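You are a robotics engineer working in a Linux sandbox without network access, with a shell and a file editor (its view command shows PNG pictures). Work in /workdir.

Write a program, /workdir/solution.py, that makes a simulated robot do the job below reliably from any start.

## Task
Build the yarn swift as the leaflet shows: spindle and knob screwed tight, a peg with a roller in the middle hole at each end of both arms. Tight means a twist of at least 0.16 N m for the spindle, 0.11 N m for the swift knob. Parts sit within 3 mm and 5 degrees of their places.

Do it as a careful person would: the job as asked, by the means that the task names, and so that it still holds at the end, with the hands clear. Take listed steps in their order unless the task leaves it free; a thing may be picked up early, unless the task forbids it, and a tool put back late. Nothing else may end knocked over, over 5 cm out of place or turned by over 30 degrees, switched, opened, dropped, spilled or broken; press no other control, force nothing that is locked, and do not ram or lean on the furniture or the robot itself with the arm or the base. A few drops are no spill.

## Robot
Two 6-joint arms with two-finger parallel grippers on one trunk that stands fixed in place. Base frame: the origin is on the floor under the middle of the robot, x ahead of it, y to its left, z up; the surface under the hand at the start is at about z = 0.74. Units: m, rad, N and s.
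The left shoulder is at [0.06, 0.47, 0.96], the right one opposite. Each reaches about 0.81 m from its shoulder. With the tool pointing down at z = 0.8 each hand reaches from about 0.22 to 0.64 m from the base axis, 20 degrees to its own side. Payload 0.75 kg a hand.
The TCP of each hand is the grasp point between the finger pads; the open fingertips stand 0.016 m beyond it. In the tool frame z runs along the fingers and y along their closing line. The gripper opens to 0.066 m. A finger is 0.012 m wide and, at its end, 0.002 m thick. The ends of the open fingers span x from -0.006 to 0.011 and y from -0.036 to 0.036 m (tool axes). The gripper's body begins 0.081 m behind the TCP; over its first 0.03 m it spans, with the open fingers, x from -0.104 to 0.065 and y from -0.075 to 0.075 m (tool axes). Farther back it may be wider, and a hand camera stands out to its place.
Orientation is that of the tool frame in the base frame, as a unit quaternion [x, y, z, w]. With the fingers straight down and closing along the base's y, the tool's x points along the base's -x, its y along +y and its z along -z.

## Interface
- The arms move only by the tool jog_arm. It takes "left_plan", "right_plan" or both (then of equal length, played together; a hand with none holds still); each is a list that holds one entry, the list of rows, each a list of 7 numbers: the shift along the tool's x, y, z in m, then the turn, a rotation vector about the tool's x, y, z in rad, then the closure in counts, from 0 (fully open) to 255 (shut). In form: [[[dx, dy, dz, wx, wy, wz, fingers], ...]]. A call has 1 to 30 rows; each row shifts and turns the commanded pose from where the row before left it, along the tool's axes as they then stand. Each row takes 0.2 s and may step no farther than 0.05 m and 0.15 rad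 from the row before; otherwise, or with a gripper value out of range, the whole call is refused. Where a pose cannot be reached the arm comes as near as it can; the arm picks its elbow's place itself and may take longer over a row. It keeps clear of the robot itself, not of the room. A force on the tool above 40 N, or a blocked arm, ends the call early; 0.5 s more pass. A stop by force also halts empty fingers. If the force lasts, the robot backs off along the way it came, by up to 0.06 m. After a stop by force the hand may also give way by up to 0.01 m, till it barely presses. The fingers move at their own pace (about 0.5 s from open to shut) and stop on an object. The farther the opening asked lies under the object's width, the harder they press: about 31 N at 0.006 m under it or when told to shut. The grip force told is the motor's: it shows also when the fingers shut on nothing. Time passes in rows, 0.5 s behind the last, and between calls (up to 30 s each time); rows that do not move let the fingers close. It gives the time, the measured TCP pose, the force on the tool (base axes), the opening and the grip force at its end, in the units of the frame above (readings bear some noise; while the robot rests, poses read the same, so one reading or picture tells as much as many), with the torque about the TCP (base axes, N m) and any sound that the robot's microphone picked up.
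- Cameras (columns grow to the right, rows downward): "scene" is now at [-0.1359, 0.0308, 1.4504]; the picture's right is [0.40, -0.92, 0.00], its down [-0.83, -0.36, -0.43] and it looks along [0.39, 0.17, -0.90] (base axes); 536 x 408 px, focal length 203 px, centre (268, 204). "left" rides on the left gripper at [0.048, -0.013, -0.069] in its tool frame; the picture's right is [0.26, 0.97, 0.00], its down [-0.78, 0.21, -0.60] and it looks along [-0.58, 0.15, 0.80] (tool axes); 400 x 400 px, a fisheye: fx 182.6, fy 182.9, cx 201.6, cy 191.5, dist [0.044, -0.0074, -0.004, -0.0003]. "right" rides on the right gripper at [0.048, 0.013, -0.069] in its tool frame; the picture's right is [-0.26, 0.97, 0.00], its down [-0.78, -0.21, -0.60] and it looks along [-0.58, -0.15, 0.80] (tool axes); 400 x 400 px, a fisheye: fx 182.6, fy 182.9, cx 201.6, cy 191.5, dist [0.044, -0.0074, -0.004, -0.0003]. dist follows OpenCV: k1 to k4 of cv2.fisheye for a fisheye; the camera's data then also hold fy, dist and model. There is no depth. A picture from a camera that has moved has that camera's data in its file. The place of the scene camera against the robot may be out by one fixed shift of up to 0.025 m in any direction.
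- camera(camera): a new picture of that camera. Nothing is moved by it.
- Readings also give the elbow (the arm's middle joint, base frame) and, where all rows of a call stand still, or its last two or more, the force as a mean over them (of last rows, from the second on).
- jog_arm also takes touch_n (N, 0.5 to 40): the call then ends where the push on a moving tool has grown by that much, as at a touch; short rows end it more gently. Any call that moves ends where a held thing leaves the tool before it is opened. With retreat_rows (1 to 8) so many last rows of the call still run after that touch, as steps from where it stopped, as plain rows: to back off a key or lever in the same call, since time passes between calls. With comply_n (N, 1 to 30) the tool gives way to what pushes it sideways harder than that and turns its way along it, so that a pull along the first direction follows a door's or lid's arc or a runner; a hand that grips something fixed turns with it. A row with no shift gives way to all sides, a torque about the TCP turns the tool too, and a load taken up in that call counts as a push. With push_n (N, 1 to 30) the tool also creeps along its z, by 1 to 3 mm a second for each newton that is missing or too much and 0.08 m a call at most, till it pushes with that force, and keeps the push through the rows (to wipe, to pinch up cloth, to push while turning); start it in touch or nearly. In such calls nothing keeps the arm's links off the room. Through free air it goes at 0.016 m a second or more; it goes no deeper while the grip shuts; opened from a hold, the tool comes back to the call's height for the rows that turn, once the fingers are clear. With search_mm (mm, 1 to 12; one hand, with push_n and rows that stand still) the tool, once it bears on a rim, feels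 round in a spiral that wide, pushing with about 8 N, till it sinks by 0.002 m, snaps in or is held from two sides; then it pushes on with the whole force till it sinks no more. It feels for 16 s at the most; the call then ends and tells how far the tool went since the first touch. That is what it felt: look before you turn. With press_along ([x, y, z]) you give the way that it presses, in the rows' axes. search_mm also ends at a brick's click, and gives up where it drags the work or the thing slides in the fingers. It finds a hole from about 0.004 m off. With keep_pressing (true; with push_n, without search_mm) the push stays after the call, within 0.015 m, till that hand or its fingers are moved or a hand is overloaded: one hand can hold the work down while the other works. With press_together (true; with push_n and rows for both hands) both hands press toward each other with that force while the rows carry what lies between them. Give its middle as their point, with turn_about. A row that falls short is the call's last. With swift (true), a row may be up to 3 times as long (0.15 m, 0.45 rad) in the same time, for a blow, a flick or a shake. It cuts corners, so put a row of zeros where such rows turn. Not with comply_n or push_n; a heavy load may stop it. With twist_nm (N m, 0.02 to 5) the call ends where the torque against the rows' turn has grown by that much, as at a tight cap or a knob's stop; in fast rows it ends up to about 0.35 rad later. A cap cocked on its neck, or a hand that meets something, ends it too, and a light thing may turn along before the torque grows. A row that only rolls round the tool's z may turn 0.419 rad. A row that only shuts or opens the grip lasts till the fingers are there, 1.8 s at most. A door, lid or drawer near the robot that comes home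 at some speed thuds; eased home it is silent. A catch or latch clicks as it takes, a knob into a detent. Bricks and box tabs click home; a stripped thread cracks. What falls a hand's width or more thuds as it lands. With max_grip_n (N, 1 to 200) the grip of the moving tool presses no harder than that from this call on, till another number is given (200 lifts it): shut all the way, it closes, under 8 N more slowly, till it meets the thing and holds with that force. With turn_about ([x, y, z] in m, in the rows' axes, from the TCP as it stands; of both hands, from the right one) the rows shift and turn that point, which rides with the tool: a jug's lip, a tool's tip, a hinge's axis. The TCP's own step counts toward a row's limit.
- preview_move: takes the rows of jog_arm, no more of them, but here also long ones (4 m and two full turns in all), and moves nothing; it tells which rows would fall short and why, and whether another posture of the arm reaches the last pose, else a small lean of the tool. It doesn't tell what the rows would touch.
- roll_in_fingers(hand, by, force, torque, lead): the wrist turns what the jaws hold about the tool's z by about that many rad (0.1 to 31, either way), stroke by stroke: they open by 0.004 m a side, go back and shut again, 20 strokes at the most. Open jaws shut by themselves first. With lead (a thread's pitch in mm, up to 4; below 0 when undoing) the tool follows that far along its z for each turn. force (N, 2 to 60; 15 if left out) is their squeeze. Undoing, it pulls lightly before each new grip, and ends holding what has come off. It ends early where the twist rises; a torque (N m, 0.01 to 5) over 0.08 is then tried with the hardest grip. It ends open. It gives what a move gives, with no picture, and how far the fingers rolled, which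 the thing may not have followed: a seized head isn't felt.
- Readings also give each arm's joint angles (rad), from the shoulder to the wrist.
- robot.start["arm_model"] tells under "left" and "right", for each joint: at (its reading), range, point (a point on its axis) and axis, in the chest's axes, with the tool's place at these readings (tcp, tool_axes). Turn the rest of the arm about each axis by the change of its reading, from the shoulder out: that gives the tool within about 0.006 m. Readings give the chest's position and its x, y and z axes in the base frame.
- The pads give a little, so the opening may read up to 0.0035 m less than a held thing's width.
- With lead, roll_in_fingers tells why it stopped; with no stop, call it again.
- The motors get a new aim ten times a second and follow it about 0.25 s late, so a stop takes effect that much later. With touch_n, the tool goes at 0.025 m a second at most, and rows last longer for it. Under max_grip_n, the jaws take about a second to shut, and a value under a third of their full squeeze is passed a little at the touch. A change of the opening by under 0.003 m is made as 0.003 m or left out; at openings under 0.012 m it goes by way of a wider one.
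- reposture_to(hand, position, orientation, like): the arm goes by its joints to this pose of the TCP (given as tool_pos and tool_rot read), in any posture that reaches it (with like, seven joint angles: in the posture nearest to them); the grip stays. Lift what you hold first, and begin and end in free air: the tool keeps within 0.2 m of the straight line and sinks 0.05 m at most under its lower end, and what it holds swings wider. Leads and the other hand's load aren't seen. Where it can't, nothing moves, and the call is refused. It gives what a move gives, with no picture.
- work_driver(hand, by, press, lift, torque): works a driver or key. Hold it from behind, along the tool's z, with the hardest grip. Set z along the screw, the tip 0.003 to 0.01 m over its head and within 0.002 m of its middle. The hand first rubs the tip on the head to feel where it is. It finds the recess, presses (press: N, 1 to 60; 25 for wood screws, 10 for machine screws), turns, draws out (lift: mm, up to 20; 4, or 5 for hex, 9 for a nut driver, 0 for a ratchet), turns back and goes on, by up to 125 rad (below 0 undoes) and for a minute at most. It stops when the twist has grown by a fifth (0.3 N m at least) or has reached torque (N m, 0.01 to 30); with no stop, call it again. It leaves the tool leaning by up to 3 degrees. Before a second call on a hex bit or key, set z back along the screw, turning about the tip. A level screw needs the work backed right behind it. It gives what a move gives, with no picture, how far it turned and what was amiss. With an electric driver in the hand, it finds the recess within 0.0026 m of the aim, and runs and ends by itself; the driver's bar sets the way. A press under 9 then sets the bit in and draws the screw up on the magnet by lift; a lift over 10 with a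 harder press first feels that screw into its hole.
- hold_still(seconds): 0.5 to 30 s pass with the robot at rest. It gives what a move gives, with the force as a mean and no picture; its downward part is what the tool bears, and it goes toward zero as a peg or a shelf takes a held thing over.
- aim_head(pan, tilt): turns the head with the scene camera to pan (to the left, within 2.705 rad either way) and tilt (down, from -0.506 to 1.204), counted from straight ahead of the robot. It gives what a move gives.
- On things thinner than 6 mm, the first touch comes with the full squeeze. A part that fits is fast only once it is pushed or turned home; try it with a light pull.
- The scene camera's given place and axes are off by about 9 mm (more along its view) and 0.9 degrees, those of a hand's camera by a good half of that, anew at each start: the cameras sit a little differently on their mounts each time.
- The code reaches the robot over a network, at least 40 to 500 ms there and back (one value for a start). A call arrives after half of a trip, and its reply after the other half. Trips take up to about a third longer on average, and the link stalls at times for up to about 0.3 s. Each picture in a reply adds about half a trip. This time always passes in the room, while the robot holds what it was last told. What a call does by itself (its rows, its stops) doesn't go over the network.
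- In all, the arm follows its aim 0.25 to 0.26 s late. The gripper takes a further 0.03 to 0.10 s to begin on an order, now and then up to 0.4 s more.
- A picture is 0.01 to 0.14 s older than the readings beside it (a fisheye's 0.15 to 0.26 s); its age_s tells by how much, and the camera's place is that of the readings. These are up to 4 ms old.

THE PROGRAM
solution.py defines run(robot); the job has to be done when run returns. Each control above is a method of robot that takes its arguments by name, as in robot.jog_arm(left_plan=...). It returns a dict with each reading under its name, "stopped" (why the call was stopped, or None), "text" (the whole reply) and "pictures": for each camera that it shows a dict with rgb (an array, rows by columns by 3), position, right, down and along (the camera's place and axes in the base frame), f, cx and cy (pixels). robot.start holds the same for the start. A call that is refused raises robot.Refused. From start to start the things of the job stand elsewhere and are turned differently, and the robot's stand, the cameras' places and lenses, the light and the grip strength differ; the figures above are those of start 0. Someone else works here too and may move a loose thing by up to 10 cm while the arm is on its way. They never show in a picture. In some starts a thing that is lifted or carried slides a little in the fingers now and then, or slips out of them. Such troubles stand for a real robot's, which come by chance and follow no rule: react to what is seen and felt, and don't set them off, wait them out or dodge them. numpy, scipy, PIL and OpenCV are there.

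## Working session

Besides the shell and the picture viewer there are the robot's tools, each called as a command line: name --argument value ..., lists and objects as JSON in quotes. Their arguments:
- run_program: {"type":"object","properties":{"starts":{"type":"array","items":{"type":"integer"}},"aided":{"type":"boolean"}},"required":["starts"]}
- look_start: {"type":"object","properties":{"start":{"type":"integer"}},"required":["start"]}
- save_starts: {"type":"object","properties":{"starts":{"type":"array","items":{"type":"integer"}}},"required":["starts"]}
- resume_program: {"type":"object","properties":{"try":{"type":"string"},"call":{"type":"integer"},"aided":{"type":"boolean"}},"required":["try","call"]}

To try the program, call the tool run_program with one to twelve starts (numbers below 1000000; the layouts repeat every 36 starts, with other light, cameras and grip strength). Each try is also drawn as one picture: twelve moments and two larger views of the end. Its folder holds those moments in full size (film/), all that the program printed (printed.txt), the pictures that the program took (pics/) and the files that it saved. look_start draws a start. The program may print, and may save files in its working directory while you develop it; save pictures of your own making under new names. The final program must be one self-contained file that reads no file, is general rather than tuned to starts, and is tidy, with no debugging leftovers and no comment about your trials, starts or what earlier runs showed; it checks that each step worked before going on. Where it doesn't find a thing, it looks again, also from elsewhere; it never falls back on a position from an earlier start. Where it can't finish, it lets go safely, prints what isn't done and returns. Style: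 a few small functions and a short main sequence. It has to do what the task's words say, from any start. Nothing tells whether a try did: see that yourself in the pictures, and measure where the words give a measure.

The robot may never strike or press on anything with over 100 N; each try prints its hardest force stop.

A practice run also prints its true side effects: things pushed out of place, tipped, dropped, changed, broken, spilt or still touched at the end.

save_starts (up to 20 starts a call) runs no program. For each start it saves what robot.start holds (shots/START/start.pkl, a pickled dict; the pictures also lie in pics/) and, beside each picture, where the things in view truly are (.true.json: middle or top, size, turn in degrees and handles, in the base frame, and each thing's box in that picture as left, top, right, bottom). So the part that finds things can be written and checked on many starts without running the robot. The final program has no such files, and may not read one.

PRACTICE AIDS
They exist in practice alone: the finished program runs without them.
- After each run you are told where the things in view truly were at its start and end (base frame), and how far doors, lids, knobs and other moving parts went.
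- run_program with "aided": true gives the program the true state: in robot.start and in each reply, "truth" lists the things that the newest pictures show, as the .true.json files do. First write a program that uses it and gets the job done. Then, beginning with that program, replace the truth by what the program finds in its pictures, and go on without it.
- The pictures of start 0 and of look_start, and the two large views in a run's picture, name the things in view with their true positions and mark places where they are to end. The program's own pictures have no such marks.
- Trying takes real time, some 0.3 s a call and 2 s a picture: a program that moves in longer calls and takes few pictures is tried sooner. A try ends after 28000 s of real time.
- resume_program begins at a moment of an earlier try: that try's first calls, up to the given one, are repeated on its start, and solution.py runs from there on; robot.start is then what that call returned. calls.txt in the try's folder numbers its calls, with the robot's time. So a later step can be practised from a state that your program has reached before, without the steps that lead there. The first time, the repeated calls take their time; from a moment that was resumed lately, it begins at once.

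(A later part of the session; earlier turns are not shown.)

run_program --starts '[108,109,110,111,112,113,114,115,116,117,118,119]' --aided true

```text
start 108: the program ran to its end; ended at 89 s after 58 calls; force stops 0; side effects: none; picture: runs/030_start108/film.png
truly, at the start (base frame, m): swift base middle [0.488, 0.389, 0.75], turned 161.0 degrees; cross foot middle [0.429, 0.539, 0.75], turned -8.0 degrees; riser sleeve middle [0.276, 0.362, 0.75], turned -16.0 degrees; thrust washer middle [0.237, 0.238, 0.744], turned -136.0 degrees; pale arm middle [0.458, 0.647, 0.75], turned -5.0 degrees; red arm middle [0.42, 0.776, 0.75], turned 171.0 degrees; top washer middle [0.506, 0.222, 0.744], turned 160.0 degrees; wooden peg middle [0.562, -0.017, 0.786], turned -105.0 degrees; yarn roller middle [0.253, 0.155, 0.765], turned -132.0 degrees; wooden peg middle [0.55, -0.06, 0.786], turned -105.0 degrees; yarn roller middle [0.266, 0.085, 0.765], turned -78.0 degrees; wooden peg middle [0.538, -0.103, 0.786], turned -105.0 degrees; yarn roller middle [0.268, -0.064, 0.765], turned -75.0 degrees; wooden peg middle [0.526, -0.147, 0.786], turned -105.0 degrees; yarn roller middle [0.306, -0.125, 0.765], turned 14.0 degrees; spindle middle [0.455, 0.045, 0.751], turned -1.0 degrees
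truly, at the end (base frame, m): swift base middle [0.488, 0.389, 0.75], turned 161.0 degrees; cross foot middle [0.429, 0.539, 0.75], turned -8.0 degrees; riser sleeve middle [0.276, 0.362, 0.75], turned -16.0 degrees; thrust washer middle [0.237, 0.238, 0.744], turned -136.0 degrees; pale arm middle [0.458, 0.647, 0.75], turned -5.0 degrees; red arm middle [0.42, 0.776, 0.75], turned 171.0 degrees; top washer middle [0.506, 0.222, 0.744], turned 160.0 degrees; wooden peg middle [0.562, -0.017, 0.786], turned -105.0 degrees; yarn roller middle [0.253, 0.155, 0.765], turned -132.0 degrees; wooden peg middle [0.55, -0.06, 0.786], turned -105.0 degrees; yarn roller middle [0.266, 0.085, 0.765], turned -78.0 degrees; wooden peg middle [0.538, -0.103, 0.786], turned -105.0 degrees; yarn roller middle [0.268, -0.064, 0.765], turned -75.0 degrees; wooden peg middle [0.526, -0.147, 0.786], turned -105.0 degrees; yarn roller middle [0.306, -0.125, 0.765], turned 14.0 degrees; spindle middle [0.455, 0.045, 0.751], turned -1.0 degrees

start 109: the program ran to its end; ended at 89 s after 58 calls; force stops 0; side effects: none; picture: runs/030_start109/film.png
truly, at the start (base frame, m): swift base middle [0.378, 0.127, 0.75], turned -2.0 degrees; cross foot middle [0.529, 0.287, 0.75], turned 62.0 degrees; riser sleeve middle [0.421, -0.24, 0.75], turned -114.0 degrees; thrust washer middle [0.545, 0.031, 0.744], turned -179.0 degrees; pale arm middle [0.518, 0.518, 0.75], turned 2.0 degrees; red arm middle [0.455, 0.593, 0.75], turned -3.0 degrees; top washer middle [0.323, -0.176, 0.744], turned 158.0 degrees; wooden peg middle [0.565, -0.145, 0.786], turned -85.0 degrees; yarn roller middle [0.401, 0.004, 0.765], turned -3.0 degrees; wooden peg middle [0.569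, -0.19, 0.786], turned -85.0 degrees; yarn roller middle [0.474, -0.016, 0.765], turned 18.0 degrees; wooden peg middle [0.573, -0.235, 0.786], turned -85.0 degrees; yarn roller middle [0.281, -0.121, 0.765], turned -85.0 degrees; wooden peg middle [0.577, -0.28, 0.786], turned -85.0 degrees; yarn roller middle [0.492, -0.111, 0.765], turned -73.0 degrees; spindle middle [0.556, 0.039, 0.753], turned 168.0 degrees
truly, at the end (base frame, m): swift base middle [0.378, 0.127, 0.75], turned -2.0 degrees; cross foot middle [0.529, 0.287, 0.75], turned 62.0 degrees; riser sleeve middle [0.421, -0.24, 0.75], turned -114.0 degrees; thrust washer middle [0.545, 0.031, 0.744], turned -179.0 degrees; pale arm middle [0.518, 0.518, 0.75], turned 2.0 degrees; red arm middle [0.455, 0.593, 0.75], turned -3.0 degrees; top washer middle [0.323, -0.176, 0.744], turned 158.0 degrees; wooden peg middle [0.565, -0.145, 0.786], turned -85.0 degrees; yarn roller middle [0.401, 0.004, 0.765], turned -3.0 degrees; wooden peg middle [0.569, -0.19, 0.786], turned -85.0 degrees; yarn roller middle [0.474, -0.016, 0.765], turned 18.0 degrees; wooden peg middle [0.573, -0.235, 0.786], turned -85.0 degrees; yarn roller middle [0.281, -0.121, 0.765], turned -85.0 degrees; wooden peg middle [0.577, -0.28, 0.786], turned -85.0 degrees; yarn roller middle [0.492, -0.111, 0.765], turned -73.0 degrees; spindle middle [0.556, 0.039, 0.753], turned 168.0 degrees

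start 110: the program ran to its end; ended at 99 s after 58 calls; force stops 0; side effects: none; picture: runs/030_start110/film.png
truly, at the start (base frame, m): swift base middle [0.307, 0.097, 0.75], turned 77.0 degrees; cross foot middle [0.404, 0.408, 0.75], turned 25.0 degrees; riser sleeve middle [0.5, 0.238, 0.75], turned 156.0 degrees; thrust washer middle [0.338, -0.202, 0.744], turned 155.0 degrees; pale arm middle [0.49, 0.575, 0.75], turned 1.0 degrees; red arm middle [0.518, 0.694, 0.75], turned 20.0 degrees; top washer middle [0.63, -0.079, 0.744], turned 82.0 degrees; wooden peg middle [0.534, -0.084, 0.786], turned -89.0 degrees; yarn roller middle [0.395, -0.016, 0.765], turned 64.0 degrees; wooden peg middle [0.535, -0.129, 0.786], turned -89.0 degrees; yarn roller middle [0.319, -0.1, 0.765], turned -75.0 degrees; wooden peg middle [0.535, -0.174, 0.786], turned -89.0 degrees; yarn roller middle [0.459, -0.104, 0.765], turned -75.0 degrees; wooden peg middle [0.536, -0.219, 0.786], turned -89.0 degrees; yarn roller middle [0.422, -0.243, 0.765], turned -57.0 degrees; spindle middle [0.497, 0.067, 0.751], turned 62.0 degrees
truly, at the end (base frame, m): swift base middle [0.307, 0.097, 0.75], turned 77.0 degrees; cross foot middle [0.404, 0.408, 0.75], turned 25.0 degrees; riser sleeve middle [0.5, 0.238, 0.75], turned 156.0 degrees; thrust washer middle [0.338, -0.202, 0.744], turned 155.0 degrees; pale arm middle [0.49, 0.575, 0.75], turned 1.0 degrees; red arm middle [0.518, 0.694, 0.75], turned 20.0 degrees; top washer middle [0.63, -0.079, 0.744], turned 82.0 degrees; wooden peg middle [0.534, -0.084, 0.786], turned -89.0 degrees; yarn roller middle [0.395, -0.016, 0.765], turned 64.0 degrees; wooden peg middle [0.535, -0.129,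 0.786], turned -89.0 degrees; yarn roller middle [0.319, -0.1, 0.765], turned -75.0 degrees; wooden peg middle [0.535, -0.174, 0.786], turned -89.0 degrees; yarn roller middle [0.459, -0.104, 0.765], turned -75.0 degrees; wooden peg middle [0.536, -0.219, 0.786], turned -89.0 degrees; yarn roller middle [0.422, -0.243, 0.765], turned -57.0 degrees; spindle middle [0.497, 0.067, 0.751], turned 62.0 degrees

start 111: the program ran to its end; ended at 97 s after 59 calls; force stops 0; side effects: none; picture: runs/030_start111/film.png
truly, at the start (base frame, m): swift base middle [0.278, 0.27, 0.75], turned 77.0 degrees; cross foot middle [0.482, 0.277, 0.75], turned 65.0 degrees; riser sleeve middle [0.339, -0.23, 0.75], turned 134.0 degrees; thrust washer middle [0.381, -0.307, 0.744], turned 164.0 degrees; pale arm middle [0.428, 0.495, 0.75], turned 9.0 degrees; red arm middle [0.395, 0.664, 0.75], turned 8.0 degrees; top washer middle [0.418, -0.24, 0.744], turned 38.0 degrees; wooden peg middle [0.505, -0.009, 0.786], turned -83.0 degrees; yarn roller middle [0.4, 0.098, 0.765], turned -104.0 degrees; wooden peg middle [0.51, -0.053, 0.786], turned -83.0 degrees; yarn roller middle [0.34, -0.038, 0.765], turned -106.0 degrees; wooden peg middle [0.515, -0.098, 0.786], turned -83.0 degrees; yarn roller middle [0.372, -0.107, 0.765], turned -66.0 degrees; wooden peg middle [0.52, -0.143, 0.786], turned -83.0 degrees; yarn roller middle [0.312, -0.116, 0.765], turned -79.0 degrees; spindle middle [0.417, -0.006, 0.751], turned 162.0 degrees
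truly, at the end (base frame, m): swift base middle [0.278, 0.27, 0.75], turned 77.0 degrees; cross foot middle [0.482, 0.277, 0.75], turned 65.0 degrees; riser sleeve middle [0.339, -0.23, 0.75], turned 134.0 degrees; thrust washer middle [0.381, -0.307, 0.744], turned 164.0 degrees; pale arm middle [0.428, 0.495, 0.75], turned 9.0 degrees; red arm middle [0.395, 0.664, 0.75], turned 8.0 degrees; top washer middle [0.418, -0.24, 0.744], turned 38.0 degrees; wooden peg middle [0.505, -0.009, 0.786], turned -83.0 degrees; yarn roller middle [0.4, 0.098, 0.765], turned -104.0 degrees; wooden peg middle [0.51, -0.053, 0.786], turned -83.0 degrees; yarn roller middle [0.34, -0.038, 0.765], turned -106.0 degrees; wooden peg middle [0.515, -0.098, 0.786], turned -83.0 degrees; yarn roller middle [0.372, -0.107, 0.765], turned -66.0 degrees; wooden peg middle [0.52, -0.143, 0.786], turned -83.0 degrees; yarn roller middle [0.312, -0.116, 0.765], turned -79.0 degrees; spindle middle [0.417, -0.006, 0.751], turned 162.0 degrees

start 112: the program ran to its end; ended at 94 s after 58 calls; force stops 0; side effects: none; picture: runs/030_start112/film.png
truly, at the start (base frame, m): swift base middle [0.51, 0.313, 0.75], turned -119.0 degrees; cross foot middle [0.333, 0.541, 0.75], turned -176.0 degrees; riser sleeve middle [0.358, 0.385, 0.75], turned -13.0 degrees; thrust washer middle [0.34, 0.268, 0.744], turned 106.0 degrees; pale arm middle [0.401, 0.682, 0.75], turned 9.0 degrees; red arm middle [0.358, 0.84, 0.75], turned 163.0 degrees; top washer middle [0.283, -0.146, 0.744], turned 71.0 degrees; wooden peg middle [0.485, 0.063, 0.786], turned -81.0 degrees; yarn roller middle [0.301, 0.104, 0.765], turned -101.0 degrees; wooden peg middle [0.492,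 0.019, 0.786], turned -81.0 degrees; yarn roller middle [0.394, 0.158, 0.765], turned -99.0 degrees; wooden peg middle [0.499, -0.026, 0.786], turned -81.0 degrees; yarn roller middle [0.324, -0.01, 0.765], turned -68.0 degrees; wooden peg middle [0.506, -0.07, 0.786], turned -81.0 degrees; yarn roller middle [0.407, -0.05, 0.765], turned -113.0 degrees; spindle middle [0.612, 0.119, 0.751], turned -68.0 degrees
truly, at the end (base frame, m): swift base middle [0.51, 0.313, 0.75], turned -119.0 degrees; cross foot middle [0.333, 0.541, 0.75], turned -176.0 degrees; riser sleeve middle [0.358, 0.385, 0.75], turned -13.0 degrees; thrust washer middle [0.34, 0.268, 0.744], turned 106.0 degrees; pale arm middle [0.401, 0.682, 0.75], turned 9.0 degrees; red arm middle [0.358, 0.84, 0.75], turned 163.0 degrees; top washer middle [0.283, -0.146, 0.744], turned 71.0 degrees; wooden peg middle [0.485, 0.063, 0.786], turned -81.0 degrees; yarn roller middle [0.301, 0.104, 0.765], turned -101.0 degrees; wooden peg middle [0.492, 0.019, 0.786], turned -81.0 degrees; yarn roller middle [0.394, 0.158, 0.765], turned -99.0 degrees; wooden peg middle [0.499, -0.026, 0.786], turned -81.0 degrees; yarn roller middle [0.324, -0.01, 0.765], turned -68.0 degrees; wooden peg middle [0.506, -0.07, 0.786], turned -81.0 degrees; yarn roller middle [0.407, -0.05, 0.765], turned -113.0 degrees; spindle middle [0.612, 0.119, 0.751], turned -68.0 degrees

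start 113: the program ran to its end; ended at 93 s after 58 calls; force stops 0; side effects: none; picture: runs/030_start113/film.png
truly, at the start (base frame, m): swift base middle [0.334, 0.255, 0.75], turned 39.0 degrees; cross foot middle [0.384, 0.443, 0.75], turned 158.0 degrees; riser sleeve middle [0.564, 0.302, 0.75], turned 31.0 degrees; thrust washer middle [0.46, -0.082, 0.744], turned 82.0 degrees; pale arm middle [0.364, 0.578, 0.75], turned 11.0 degrees; red arm middle [0.324, 0.782, 0.75], turned 37.0 degrees; top washer middle [0.326, -0.169, 0.744], turned -114.0 degrees; wooden peg middle [0.57, 0.008, 0.786], turned -84.0 degrees; yarn roller middle [0.435, 0.083, 0.765], turned -66.0 degrees; wooden peg middle [0.575, -0.036, 0.786], turned -84.0 degrees; yarn roller middle [0.247, 0.071, 0.765], turned -97.0 degrees; wooden peg middle [0.579, -0.081, 0.786], turned -84.0 degrees; yarn roller middle [0.241, -0.071, 0.765], turned -101.0 degrees; wooden peg middle [0.584, -0.126, 0.786], turned -84.0 degrees; yarn roller middle [0.367, -0.086, 0.765], turned -53.0 degrees; spindle middle [0.605, 0.061, 0.751], turned -30.0 degrees
truly, at the end (base frame, m): swift base middle [0.334, 0.255, 0.75], turned 39.0 degrees; cross foot middle [0.384, 0.443, 0.75], turned 158.0 degrees; riser sleeve middle [0.564, 0.302, 0.75], turned 31.0 degrees; thrust washer middle [0.46, -0.082, 0.744], turned 82.0 degrees; pale arm middle [0.364, 0.578, 0.75], turned 11.0 degrees; red arm middle [0.324, 0.782, 0.75], turned 37.0 degrees; top washer middle [0.326, -0.169, 0.744], turned -114.0 degrees; wooden peg middle [0.57, 0.008, 0.786], turned -84.0 degrees; yarn roller middle [0.435, 0.083, 0.765], turned -66.0 degrees; wooden peg middle [0.575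, -0.036, 0.786], turned -84.0 degrees; yarn roller middle [0.247, 0.071, 0.765], turned -97.0 degrees; wooden peg middle [0.579, -0.081, 0.786], turned -84.0 degrees; yarn roller middle [0.241, -0.071, 0.765], turned -101.0 degrees; wooden peg middle [0.584, -0.126, 0.786], turned -84.0 degrees; yarn roller middle [0.367, -0.086, 0.765], turned -53.0 degrees; spindle middle [0.605, 0.061, 0.751], turned -30.0 degrees

start 114: the program ran to its end; ended at 98 s after 58 calls; force stops 0; side effects: none; picture: runs/030_start114/film.png
truly, at the start (base frame, m): swift base middle [0.451, 0.187, 0.75], turned 179.0 degrees; cross foot middle [0.4, 0.39, 0.75], turned 159.0 degrees; riser sleeve middle [0.26, 0.1, 0.75], turned -47.0 degrees; thrust washer middle [0.386, 0.257, 0.744], turned -148.0 degrees; pale arm middle [0.417, 0.596, 0.75], turned 2.0 degrees; red arm middle [0.356, 0.738, 0.75], turned 0.0 degrees; top washer middle [0.375, -0.252, 0.744], turned -104.0 degrees; wooden peg middle [0.495, -0.016, 0.786], turned -54.0 degrees; yarn roller middle [0.227, 0.001, 0.765], turned -3.0 degrees; wooden peg middle [0.521, -0.052, 0.786], turned -54.0 degrees; yarn roller middle [0.35, 0.012, 0.765], turned -100.0 degrees; wooden peg middle [0.547, -0.089, 0.786], turned -54.0 degrees; yarn roller middle [0.318, -0.057, 0.765], turned -51.0 degrees; wooden peg middle [0.573, -0.125, 0.786], turned -54.0 degrees; yarn roller middle [0.238, -0.089, 0.765], turned -90.0 degrees; spindle middle [0.503, 0.054, 0.751], turned 34.0 degrees
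truly, at the end (base frame, m): swift base middle [0.451, 0.187, 0.75], turned 179.0 degrees; cross foot middle [0.4, 0.39, 0.75], turned 159.0 degrees; riser sleeve middle [0.26, 0.1, 0.75], turned -47.0 degrees; thrust washer middle [0.386, 0.257, 0.744], turned -148.0 degrees; pale arm middle [0.417, 0.596, 0.75], turned 2.0 degrees; red arm middle [0.356, 0.738, 0.75], turned 0.0 degrees; top washer middle [0.375, -0.252, 0.744], turned -104.0 degrees; wooden peg middle [0.495, -0.016, 0.786], turned -54.0 degrees; yarn roller middle [0.227, 0.001, 0.765], turned -3.0 degrees; wooden peg middle [0.521, -0.052, 0.786], turned -54.0 degrees; yarn roller middle [0.35, 0.012, 0.765], turned -100.0 degrees; wooden peg middle [0.547, -0.089, 0.786], turned -54.0 degrees; yarn roller middle [0.318, -0.057, 0.765], turned -51.0 degrees; wooden peg middle [0.573, -0.125, 0.786], turned -54.0 degrees; yarn roller middle [0.238, -0.089, 0.765], turned -90.0 degrees; spindle middle [0.503, 0.054, 0.751], turned 34.0 degrees

start 115: the program ran to its end; ended at 106 s after 59 calls; force stops 0; side effects: none; picture: runs/030_start115/film.png
truly, at the start (base frame, m): swift base middle [0.579, 0.231, 0.75], turned -177.0 degrees; cross foot middle [0.561, 0.431, 0.75], turned -166.0 degrees; riser sleeve middle [0.294, -0.087, 0.75], turned 81.0 degrees; thrust washer middle [0.396, -0.009, 0.744], turned 87.0 degrees; pale arm middle [0.601, 0.584, 0.75], turned -5.0 degrees; red arm middle [0.543, 0.684, 0.75], turned -5.0 degrees; top washer middle [0.462, 0.03, 0.744], turned -128.0 degrees; wooden peg middle [0.549, -0.075, 0.786], turned -109.0 degrees; yarn roller middle [0.536, 0.133, 0.765], turned -127.0 degrees; wooden peg middle [0.533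, -0.117, 0.786], turned -109.0 degrees; yarn roller middle [0.571, 0.05, 0.765], turned -63.0 degrees; wooden peg middle [0.518, -0.16, 0.786], turned -109.0 degrees; yarn roller middle [0.433, -0.096, 0.765], turned -88.0 degrees; wooden peg middle [0.503, -0.202, 0.786], turned -109.0 degrees; yarn roller middle [0.355, -0.106, 0.765], turned -64.0 degrees; spindle middle [0.564, -0.033, 0.796], turned -109.0 degrees
truly, at the end (base frame, m): swift base middle [0.579, 0.231, 0.75], turned -177.0 degrees; cross foot middle [0.561, 0.431, 0.75], turned -166.0 degrees; riser sleeve middle [0.294, -0.087, 0.75], turned 81.0 degrees; thrust washer middle [0.396, -0.009, 0.744], turned 87.0 degrees; pale arm middle [0.601, 0.584, 0.75], turned -5.0 degrees; red arm middle [0.543, 0.684, 0.75], turned -5.0 degrees; top washer middle [0.462, 0.03, 0.744], turned -128.0 degrees; wooden peg middle [0.549, -0.075, 0.786], turned -109.0 degrees; yarn roller middle [0.536, 0.133, 0.765], turned -127.0 degrees; wooden peg middle [0.533, -0.117, 0.786], turned -109.0 degrees; yarn roller middle [0.571, 0.05, 0.765], turned -63.0 degrees; wooden peg middle [0.518, -0.16, 0.786], turned -109.0 degrees; yarn roller middle [0.433, -0.096, 0.765], turned -88.0 degrees; wooden peg middle [0.503, -0.202, 0.786], turned -109.0 degrees; yarn roller middle [0.355, -0.106, 0.765], turned -64.0 degrees; spindle middle [0.564, -0.033, 0.796], turned -109.0 degrees

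start 116: the program ran to its end; ended at 101 s after 58 calls; force stops 0; side effects: none; picture: runs/030_start116/film.png
truly, at the start (base frame, m): swift base middle [0.343, 0.38, 0.75], turned 174.0 degrees; cross foot middle [0.405, 0.516, 0.75], turned -162.0 degrees; riser sleeve middle [0.542, 0.232, 0.75], turned -8.0 degrees; thrust washer middle [0.431, -0.204, 0.744], turned 17.0 degrees; pale arm middle [0.382, 0.652, 0.75], turned -2.0 degrees; red arm middle [0.398, 0.823, 0.75], turned -13.0 degrees; top washer middle [0.354, 0.154, 0.744], turned -66.0 degrees; wooden peg middle [0.434, 0.043, 0.786], turned -86.0 degrees; yarn roller middle [0.39, 0.238, 0.765], turned 32.0 degrees; wooden peg middle [0.437, -0.001, 0.786], turned -86.0 degrees; yarn roller middle [0.459, 0.151, 0.765], turned -99.0 degrees; wooden peg middle [0.441, -0.046, 0.786], turned -86.0 degrees; yarn roller middle [0.333, 0.062, 0.765], turned -90.0 degrees; wooden peg middle [0.444, -0.091, 0.786], turned -86.0 degrees; yarn roller middle [0.279, -0.123, 0.765], turned -76.0 degrees; spindle middle [0.537, 0.129, 0.751], turned 147.0 degrees
truly, at the end (base frame, m): swift base middle [0.343, 0.38, 0.75], turned 174.0 degrees; cross foot middle [0.405, 0.516, 0.75], turned -162.0 degrees; riser sleeve middle [0.542, 0.232, 0.75], turned -8.0 degrees; thrust washer middle [0.431, -0.204, 0.744], turned 17.0 degrees; pale arm middle [0.382, 0.652, 0.75], turned -2.0 degrees; red arm middle [0.398, 0.823, 0.75], turned -13.0 degrees; top washer middle [0.354, 0.154, 0.744], turned -66.0 degrees; wooden peg middle [0.434, 0.043, 0.786], turned -86.0 degrees; yarn roller middle [0.39, 0.238, 0.765], turned 32.0 degrees; wooden peg middle [0.437,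 -0.001, 0.786], turned -86.0 degrees; yarn roller middle [0.459, 0.151, 0.765], turned -99.0 degrees; wooden peg middle [0.441, -0.046, 0.786], turned -86.0 degrees; yarn roller middle [0.333, 0.062, 0.765], turned -90.0 degrees; wooden peg middle [0.444, -0.091, 0.786], turned -86.0 degrees; yarn roller middle [0.279, -0.123, 0.765], turned -76.0 degrees; spindle middle [0.537, 0.129, 0.751], turned 147.0 degrees

start 117: the program ran to its end; ended at 106 s after 59 calls; force stops 0; side effects: none; picture: runs/030_start117/film.png
truly, at the start (base frame, m): swift base middle [0.369, 0.156, 0.75], turned 104.0 degrees; cross foot middle [0.498, 0.216, 0.75], turned 84.0 degrees; riser sleeve middle [0.275, -0.249, 0.75], turned -178.0 degrees; thrust washer middle [0.338, -0.2, 0.744], turned -49.0 degrees; pale arm middle [0.566, 0.436, 0.75], turned -1.0 degrees; red arm middle [0.509, 0.607, 0.75], turned -174.0 degrees; top washer middle [0.675, -0.198, 0.744], turned -23.0 degrees; yarn roller middle [0.381, -0.035, 0.765], turned -157.0 degrees; wooden peg middle [0.531, -0.158, 0.786], turned -90.0 degrees; yarn roller middle [0.515, -0.008, 0.765], turned -84.0 degrees; wooden peg middle [0.531, -0.203, 0.786], turned -90.0 degrees; yarn roller middle [0.422, -0.203, 0.765], turned -109.0 degrees; wooden peg middle [0.531, -0.248, 0.786], turned -90.0 degrees; yarn roller middle [0.456, -0.297, 0.765], turned -65.0 degrees; spindle middle [0.532, -0.068, 0.796], turned -90.0 degrees; swift knob middle [0.306, -0.32, 0.75], turned -127.0 degrees
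truly, at the end (base frame, m): swift base middle [0.369, 0.156, 0.75], turned 104.0 degrees; cross foot middle [0.498, 0.216, 0.75], turned 84.0 degrees; riser sleeve middle [0.275, -0.249, 0.75], turned -178.0 degrees; thrust washer middle [0.338, -0.2, 0.744], turned -49.0 degrees; pale arm middle [0.566, 0.436, 0.75], turned -1.0 degrees; red arm middle [0.509, 0.607, 0.75], turned -174.0 degrees; top washer middle [0.675, -0.198, 0.744], turned -23.0 degrees; wooden peg middle [0.531, -0.113, 0.786], turned -90.0 degrees; yarn roller middle [0.381, -0.035, 0.765], turned -157.0 degrees; wooden peg middle [0.531, -0.158, 0.786], turned -90.0 degrees; yarn roller middle [0.515, -0.008, 0.765], turned -84.0 degrees; wooden peg middle [0.531, -0.203, 0.786], turned -90.0 degrees; yarn roller middle [0.422, -0.203, 0.765], turned -109.0 degrees; wooden peg middle [0.531, -0.248, 0.786], turned -90.0 degrees; yarn roller middle [0.456, -0.297, 0.765], turned -65.0 degrees; spindle middle [0.532, -0.068, 0.796], turned -90.0 degrees

start 118: the program ran to its end; ended at 103 s after 59 calls; force stops 0; side effects: none; picture: runs/030_start118/film.png
truly, at the start (base frame, m): swift base middle [0.43, 0.343, 0.75], turned -158.0 degrees; cross foot middle [0.42, 0.131, 0.75], turned -158.0 degrees; riser sleeve middle [0.309, 0.235, 0.75], turned -125.0 degrees; thrust washer middle [0.273, -0.227, 0.744], turned -27.0 degrees; pale arm middle [0.395, 0.487, 0.75], turned 7.0 degrees; red arm middle [0.462, 0.663, 0.75], turned -14.0 degrees; top washer middle [0.423, -0.079, 0.744], turned -35.0 degrees; wooden peg middle [0.582, -0.091, 0.786], turned -88.0 degrees; yarn roller middle [0.307, 0.031, 0.765], turned 167.0 degrees; wooden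 peg middle [0.584, -0.136, 0.786], turned -88.0 degrees; yarn roller middle [0.327, -0.083, 0.765], turned -99.0 degrees; wooden peg middle [0.585, -0.181, 0.786], turned -88.0 degrees; yarn roller middle [0.383, -0.164, 0.765], turned -87.0 degrees; wooden peg middle [0.586, -0.226, 0.786], turned -88.0 degrees; yarn roller middle [0.378, -0.24, 0.765], turned -81.0 degrees; spindle middle [0.581, -0.046, 0.796], turned -88.0 degrees
truly, at the end (base frame, m): swift base middle [0.43, 0.343, 0.75], turned -158.0 degrees; cross foot middle [0.42, 0.131, 0.75], turned -158.0 degrees; riser sleeve middle [0.309, 0.235, 0.75], turned -125.0 degrees; thrust washer middle [0.273, -0.227, 0.744], turned -27.0 degrees; pale arm middle [0.395, 0.487, 0.75], turned 7.0 degrees; red arm middle [0.462, 0.663, 0.75], turned -14.0 degrees; top washer middle [0.423, -0.079, 0.744], turned -35.0 degrees; wooden peg middle [0.582, -0.091, 0.786], turned -88.0 degrees; yarn roller middle [0.307, 0.031, 0.765], turned 167.0 degrees; wooden peg middle [0.584, -0.136, 0.786], turned -88.0 degrees; yarn roller middle [0.327, -0.083, 0.765], turned -99.0 degrees; wooden peg middle [0.585, -0.181, 0.786], turned -88.0 degrees; yarn roller middle [0.383, -0.164, 0.765], turned -87.0 degrees; wooden peg middle [0.586, -0.226, 0.786], turned -88.0 degrees; yarn roller middle [0.378, -0.24, 0.765], turned -81.0 degrees; spindle middle [0.581, -0.046, 0.796], turned -88.0 degrees

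start 119: the program ran to its end; ended at 107 s after 59 calls; force stops 0; side effects: none; picture: runs/030_start119/film.png
truly, at the start (base frame, m): swift base middle [0.347, 0.254, 0.75], turned 107.0 degrees; cross foot middle [0.559, 0.165, 0.75], turned -112.0 degrees; riser sleeve middle [0.469, -0.039, 0.75], turned 155.0 degrees; thrust washer middle [0.425, -0.285, 0.744], turned -77.0 degrees; pale arm middle [0.424, 0.47, 0.75], turned -2.0 degrees; red arm middle [0.531, 0.566, 0.75], turned 8.0 degrees; top washer middle [0.458, 0.028, 0.744], turned -44.0 degrees; wooden peg middle [0.574, -0.071, 0.786], turned -106.0 degrees; yarn roller middle [0.323, 0.045, 0.765], turned -92.0 degrees; wooden peg middle [0.561, -0.114, 0.786], turned -106.0 degrees; yarn roller middle [0.384, -0.159, 0.765], turned -111.0 degrees; wooden peg middle [0.549, -0.157, 0.786], turned -106.0 degrees; yarn roller middle [0.261, -0.141, 0.765], turned -79.0 degrees; wooden peg middle [0.537, -0.201, 0.786], turned -106.0 degrees; yarn roller middle [0.359, -0.219, 0.765], turned -124.0 degrees; spindle middle [0.586, -0.028, 0.796], turned -106.0 degrees
truly, at the end (base frame, m): swift base middle [0.347, 0.254, 0.75], turned 107.0 degrees; cross foot middle [0.559, 0.165, 0.75], turned -112.0 degrees; riser sleeve middle [0.469, -0.039, 0.75], turned 155.0 degrees; thrust washer middle [0.425, -0.285, 0.744], turned -77.0 degrees; pale arm middle [0.424, 0.47, 0.75], turned -2.0 degrees; red arm middle [0.531, 0.566, 0.75], turned 8.0 degrees; top washer middle [0.458, 0.028, 0.744], turned -44.0 degrees; wooden peg middle [0.574, -0.071, 0.786], turned -106.0 degrees; yarn roller middle [0.323, 0.045, 0.765], turned -92.0 degrees; wooden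 peg middle [0.561, -0.114, 0.786], turned -106.0 degrees; yarn roller middle [0.384, -0.159, 0.765], turned -111.0 degrees; wooden peg middle [0.549, -0.157, 0.786], turned -106.0 degrees; yarn roller middle [0.261, -0.141, 0.765], turned -79.0 degrees; wooden peg middle [0.537, -0.201, 0.786], turned -106.0 degrees; yarn roller middle [0.359, -0.219, 0.765], turned -124.0 degrees; spindle middle [0.586, -0.028, 0.796], turned -106.0 degrees
```

```bash
cd /workdir; ls; wc -l src/*.py dev/*.py; cat src/a_geometry.py src/b_parts.py
```

```text
dev
pics
runs
shots
solution.py
src
start0
view
   97 src/a_geometry.py
  123 src/b_parts.py
  175 src/c_vision.py
  149 src/d_filter.py
  192 src/e_arm.py
  168 src/f_plan.py
  127 src/h_skills.py
   49 dev/armfit.py
   26 dev/base0.py
   72 dev/base1.py
   53 dev/bundle.py
   33 dev/cam.py
   23 dev/colfit.py
  115 dev/core0.py
    5 dev/ed.py
   81 dev/finger.py
   75 dev/harness.py
   25 dev/jfit.py
   25 dev/k0.py
    6 dev/lib.py
   22 dev/maps.py
   15 dev/mont.py
   12 dev/ov.py
   75 dev/parts0.py
   12 dev/raw.py
   25 dev/stats.py
   10 dev/tr.py
   34 dev/x0.py
 1824 total
"""Builds the yarn swift of the leaflet.

The hand cameras find the parts by colour and then follow them by their outlines.
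One Kalman filter holds the places of all parts together with the errors of the
arms and of the camera mounts, so every move is aimed by what was last seen.
"""
import itertools

import cv2
import numpy as np
from scipy.spatial import ConvexHull
from scipy.spatial.transform import Rotation

MM, DEG = 1e-3, np.pi / 180
TABLE = 0.74
X, Y, Z = np.eye(3)
norm, inv = np.linalg.norm, np.linalg.inv


class Trouble(Exception):
    """A step did not work as planned."""


# ---------------------------------------------------------------- geometry

def rot(vector):
    """The rotation matrix for a rotation vector; like its neighbours it also takes stacks."""
    return Rotation.from_rotvec(np.reshape(vector, (-1, 3))).as_matrix().reshape(*np.shape(vector), 3)


def frame(point=(0, 0, 0), R=np.eye(3)):
    T = np.zeros((*np.broadcast_shapes(np.shape(point)[:-1], R.shape[:-2]), 4, 4))
    T[..., :3, :3], T[..., :3, 3], T[..., 3, 3] = R, point, 1
    return T


def turned(axis, angle):
    return frame(R=rot(np.multiply.outer(angle, axis)))


def apply(T, points):
    return points @ T[..., :3, :3].swapaxes(-1, -2) + (T[..., None, :3, 3] if T.ndim > 2 else T[:3, 3])


def unit(v):
    return v / (norm(v, axis=-1, keepdims=True) + 1e-12)


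def raised(T, height):
    return frame(np.multiply.outer(height, Z)) @ T


def nudge(T, step):
    """Shifts T by step[:3] and turns it about its own origin by step[3:]."""
    return frame(T[..., :3, 3] + step[..., :3], rot(step[..., 3:]) @ T[..., :3, :3])


def gap(A, B):
    """The step that nudges A onto B."""
    return np.r_[B[:3, 3] - A[:3, 3], Rotation.from_matrix(B[:3, :3] @ A[:3, :3].T).as_rotvec()]


def between(A, B, pace):
    """Poses from just after A to B, at most pace (and three times as many rad) apart."""
    step = gap(A, B)
    count = int(max(norm(step[:3]), norm(step[3:]) / 3) / pace) + 1
    return nudge(A, np.outer(np.arange(1, count + 1) / count, step))


def about(point, R=np.eye(3)):
    """Turns a step about this point, in the axes R, into a step about the origin."""
    x, y, z = point
    M = np.zeros((6, 6))
    M[:3, :3] = M[3:, 3:] = R
    M[:3, 3:] = np.array([[0, -z, y], [z, 0, -x], [-y, x, 0]]) @ R
    return M


def spread(x, y, z, rx, ry, rz):
    """Standard deviations of a pose, given in mm and degrees."""
    return np.array([x * MM, y * MM, z * MM, rx * DEG, ry * DEG, rz * DEG])


def heading(v):
    return np.arctan2(v[1], v[0])


def wrap(angle, period=2 * np.pi):
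    return (angle + period / 2) % period - period / 2


def turn_onto(a, b):
    """The shortest rotation that takes the direction a to b."""
    axis = np.cross(a, b)
    return rot(unit(axis) * np.arctan2(norm(axis), a @ b))


# ---------------------------------------------------------------- shapes, in mm

# Red, green and blue of a top face over those of the table; then the shade of a side face.
COLOURS = dict(
    walnut=(.80, .57, .44, .45), pale=(1.53, 1.14, .76, .53), red=(1.3, .66, .47, .48),
    black=(.55, .48, .44, .42), white=(1.72, 1.5, 1.35, .48), green=(.6, .94, .51, .46),
    yellow=(1.62, 1.28, .38, .6), brass=(1.3, .95, .4, .55), steel=(1.15, 1., .92, .7),
    peg=(1.5, 1.1, .72, .72), rack=(1.19, .79, .48, .55), finger=(.3, .27, .25, .9))


class Solid:
    """A convex body with its faces and with sample points along its edges."""

    def __init__(self, corners, colour, shade=1.0, step=1.5):
        self.corners = corners = np.array(corners, float) * MM
        self.colour = np.array(COLOURS[colour]) * [shade, shade, shade, 1]
        self.shiny = colour == "steel"
        hull = ConvexHull(corners)
        self.planes = np.unique(hull.equations.round(7), axis=0)
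        normals, edges, long = hull.equations[:, :3], [], []
        for i, k in np.ndindex(hull.neighbors.shape):
            j = hull.neighbors[i, k]
            a, b = corners[np.delete(hull.simplices[i], k)]
            length = norm(b - a)
            if j > i and normals[i] @ normals[j] < .9995 and length > .3 * MM:
                n = int(np.ceil(length / (step * MM)))
                edges += [(a + (b - a) * (m + .5) / n, (b - a) / n, normals[i], normals[j]) for m in range(n)]
                long += [length > 70 * MM] * n
        self.edges, self.long = np.array(edges), np.array(long)


def box(xs, ys, zs, colour, **more):
    return Solid(list(itertools.product(xs, ys, zs)), colour, **more)


def circles(profile, x=0):
    angles = np.arange(32) * np.pi / 16
    return [(x + d / 2 * np.cos(a), d / 2 * np.sin(a), z) for d, z in profile for a in angles]


def lathe(profile, colour, **more):
    """A round body from (diameter, height) pairs."""
    return Solid(circles(profile), colour, **more)


def rod(diameter, low, high, colour, **more):
    return lathe([(diameter, low), (diameter, high)], colour, **more)


class Bore(Solid):
    """A dark upright hole, from the inner rim of its chamfer down."""

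    def __init__(self, diameter, low, high, colour, x=0):
        super().__init__(circles([(diameter, low), (diameter, high)], x), colour, shade=.33)
        self.radius, self.ends = diameter / 2 * MM, np.array([(x, 0, low), (x, 0, high)]) * MM
        rim = self.edges[:, 0, 2] / MM > high - .01
        self.edges, self.long = self.edges[rim], self.long[rim]
        self.edges[:, 2], self.edges[:, 3] = Z, -Z


def bar(length, colour, notch_up, bore, peg_holes=()):
    def level(z):
        return z if notch_up else 20 - z

    end = length / 2
    cheek = [(14.3, 10), (14.3, 18.5), (15.8, 20), (end, 20), (end, 10)]
    return [box((-end, end), (-14, 14), (level(0), 10), colour),
            *[Solid([(side * x, y, level(z)) for x, z in cheek for y in (-14, 14)], colour) for side in (-1, 1)],
            Bore(bore, *sorted((level(1), level(9))), colour),
            *[Bore(10.4, 5, 19, colour, side * x) for x in peg_holes for side in (-1, 1)]]


def fingers(opening):
    """The two fingers in the tool frame."""
    shape = [(-1.4, 0, 16.9), (8.5, 0, 16.9), (-1.4, 1.6, 16.9), (8.5, 1.6, 16.9),
             (-29.4, 7.8, -60), (23.5, 7.8, -60), (-29.4, 20, -60), (23.5, 36, -60)]
    return [Solid([(x, side * (opening / MM / 2 + y), z) for x, y, z in shape], "finger") for side in (-1, 1)]


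def knuckles(opening):
    """The bulges at the fingers' roots, which also hide part of the picture."""
    shape = [(x, y, z) for x, z in ((13, -16), (33, -45), (33, -75), (0, -75)) for y in (5, 45)]
    return [Solid([(x, side * (opening / MM / 2 + y), z) for x, y, z in shape], "finger", step=99) for side in (-1, 1)]


BASE, FOOT, SPINDLE, SLEEVE, THRUST = "swift base", "cross foot", "spindle", "riser sleeve", "thrust washer"
PALE, RED, WASHER, KNOB = "pale arm", "red arm", "top washer", "swift knob"
PEG, ROLLER, RACK = "wooden peg", "yarn roller", "peg block"
BARS = (BASE, FOOT, PALE, RED)
RACK_HOLES = (-45, 0, 45, 90, -90)  # the last one is the spindle's
SHAPES = {
    BASE: bar(260, "walnut", True, 10.6),
    FOOT: bar(260, "walnut", False, 10.6),
    PALE: bar(390, "pale", True, 10.8, (120, 150, 180)),
    RED: bar(390, "red", False, 10.8, (120, 150, 180)),
    SPINDLE: [rod(28, 18, 34, "brass"), rod(8, 0, 18, "steel"), rod(10, 34, 90, "steel"), rod(6, 90, 104, "steel")],
    SLEEVE: [rod(26, 0, 20, "black"), Bore(11, 1, 19, "black")],
    THRUST: [rod(44, 0, 8, "white"), Bore(11, 1, 7, "white")],
    WASHER: [rod(26, 0, 8, "green"), Bore(11, 1, 7, "green")],
    KNOB: [lathe([(34, 0), (34, 15), (24, 20)], "walnut", shade=1.1)],
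    PEG: [rod(10, 0, 85, "peg")],
    ROLLER: [lathe([(21, 45), (32, 48), (32, 50)], "yellow"), rod(21, 5, 45, "yellow"),
             lathe([(32, 0), (32, 2), (21, 5)], "yellow"), Bore(11, 1, 49, "yellow")],
    RACK: [box((-110, 110), (-30, 30), (0, 22), "rack"), *[Bore(10, 4, 21.5, "rack", x) for x in RACK_HOLES]],
}


class Body:
    """Solids that move as one."""

    def __init__(self, solids, pose=None):
        self.solids = solids
        corners = np.vstack([solid.corners for solid in solids])
        self.low, self.high = corners.min(0), corners.max(0)
        self.bounds = np.c_[np.vstack([np.eye(3), -np.eye(3)]), np.r_[-self.high, self.low]]
        if pose is not None:
            self.pose = pose


PLATE = Body([box((-240, 183), (-600, 600), (770, 832), "black", step=999)], np.eye(4))
MOUNTS = Body([box((-100, 170), (y - 110, y + 110), (832, 1050), "black", step=999) for y in (-470, 470)], np.eye(4))
```

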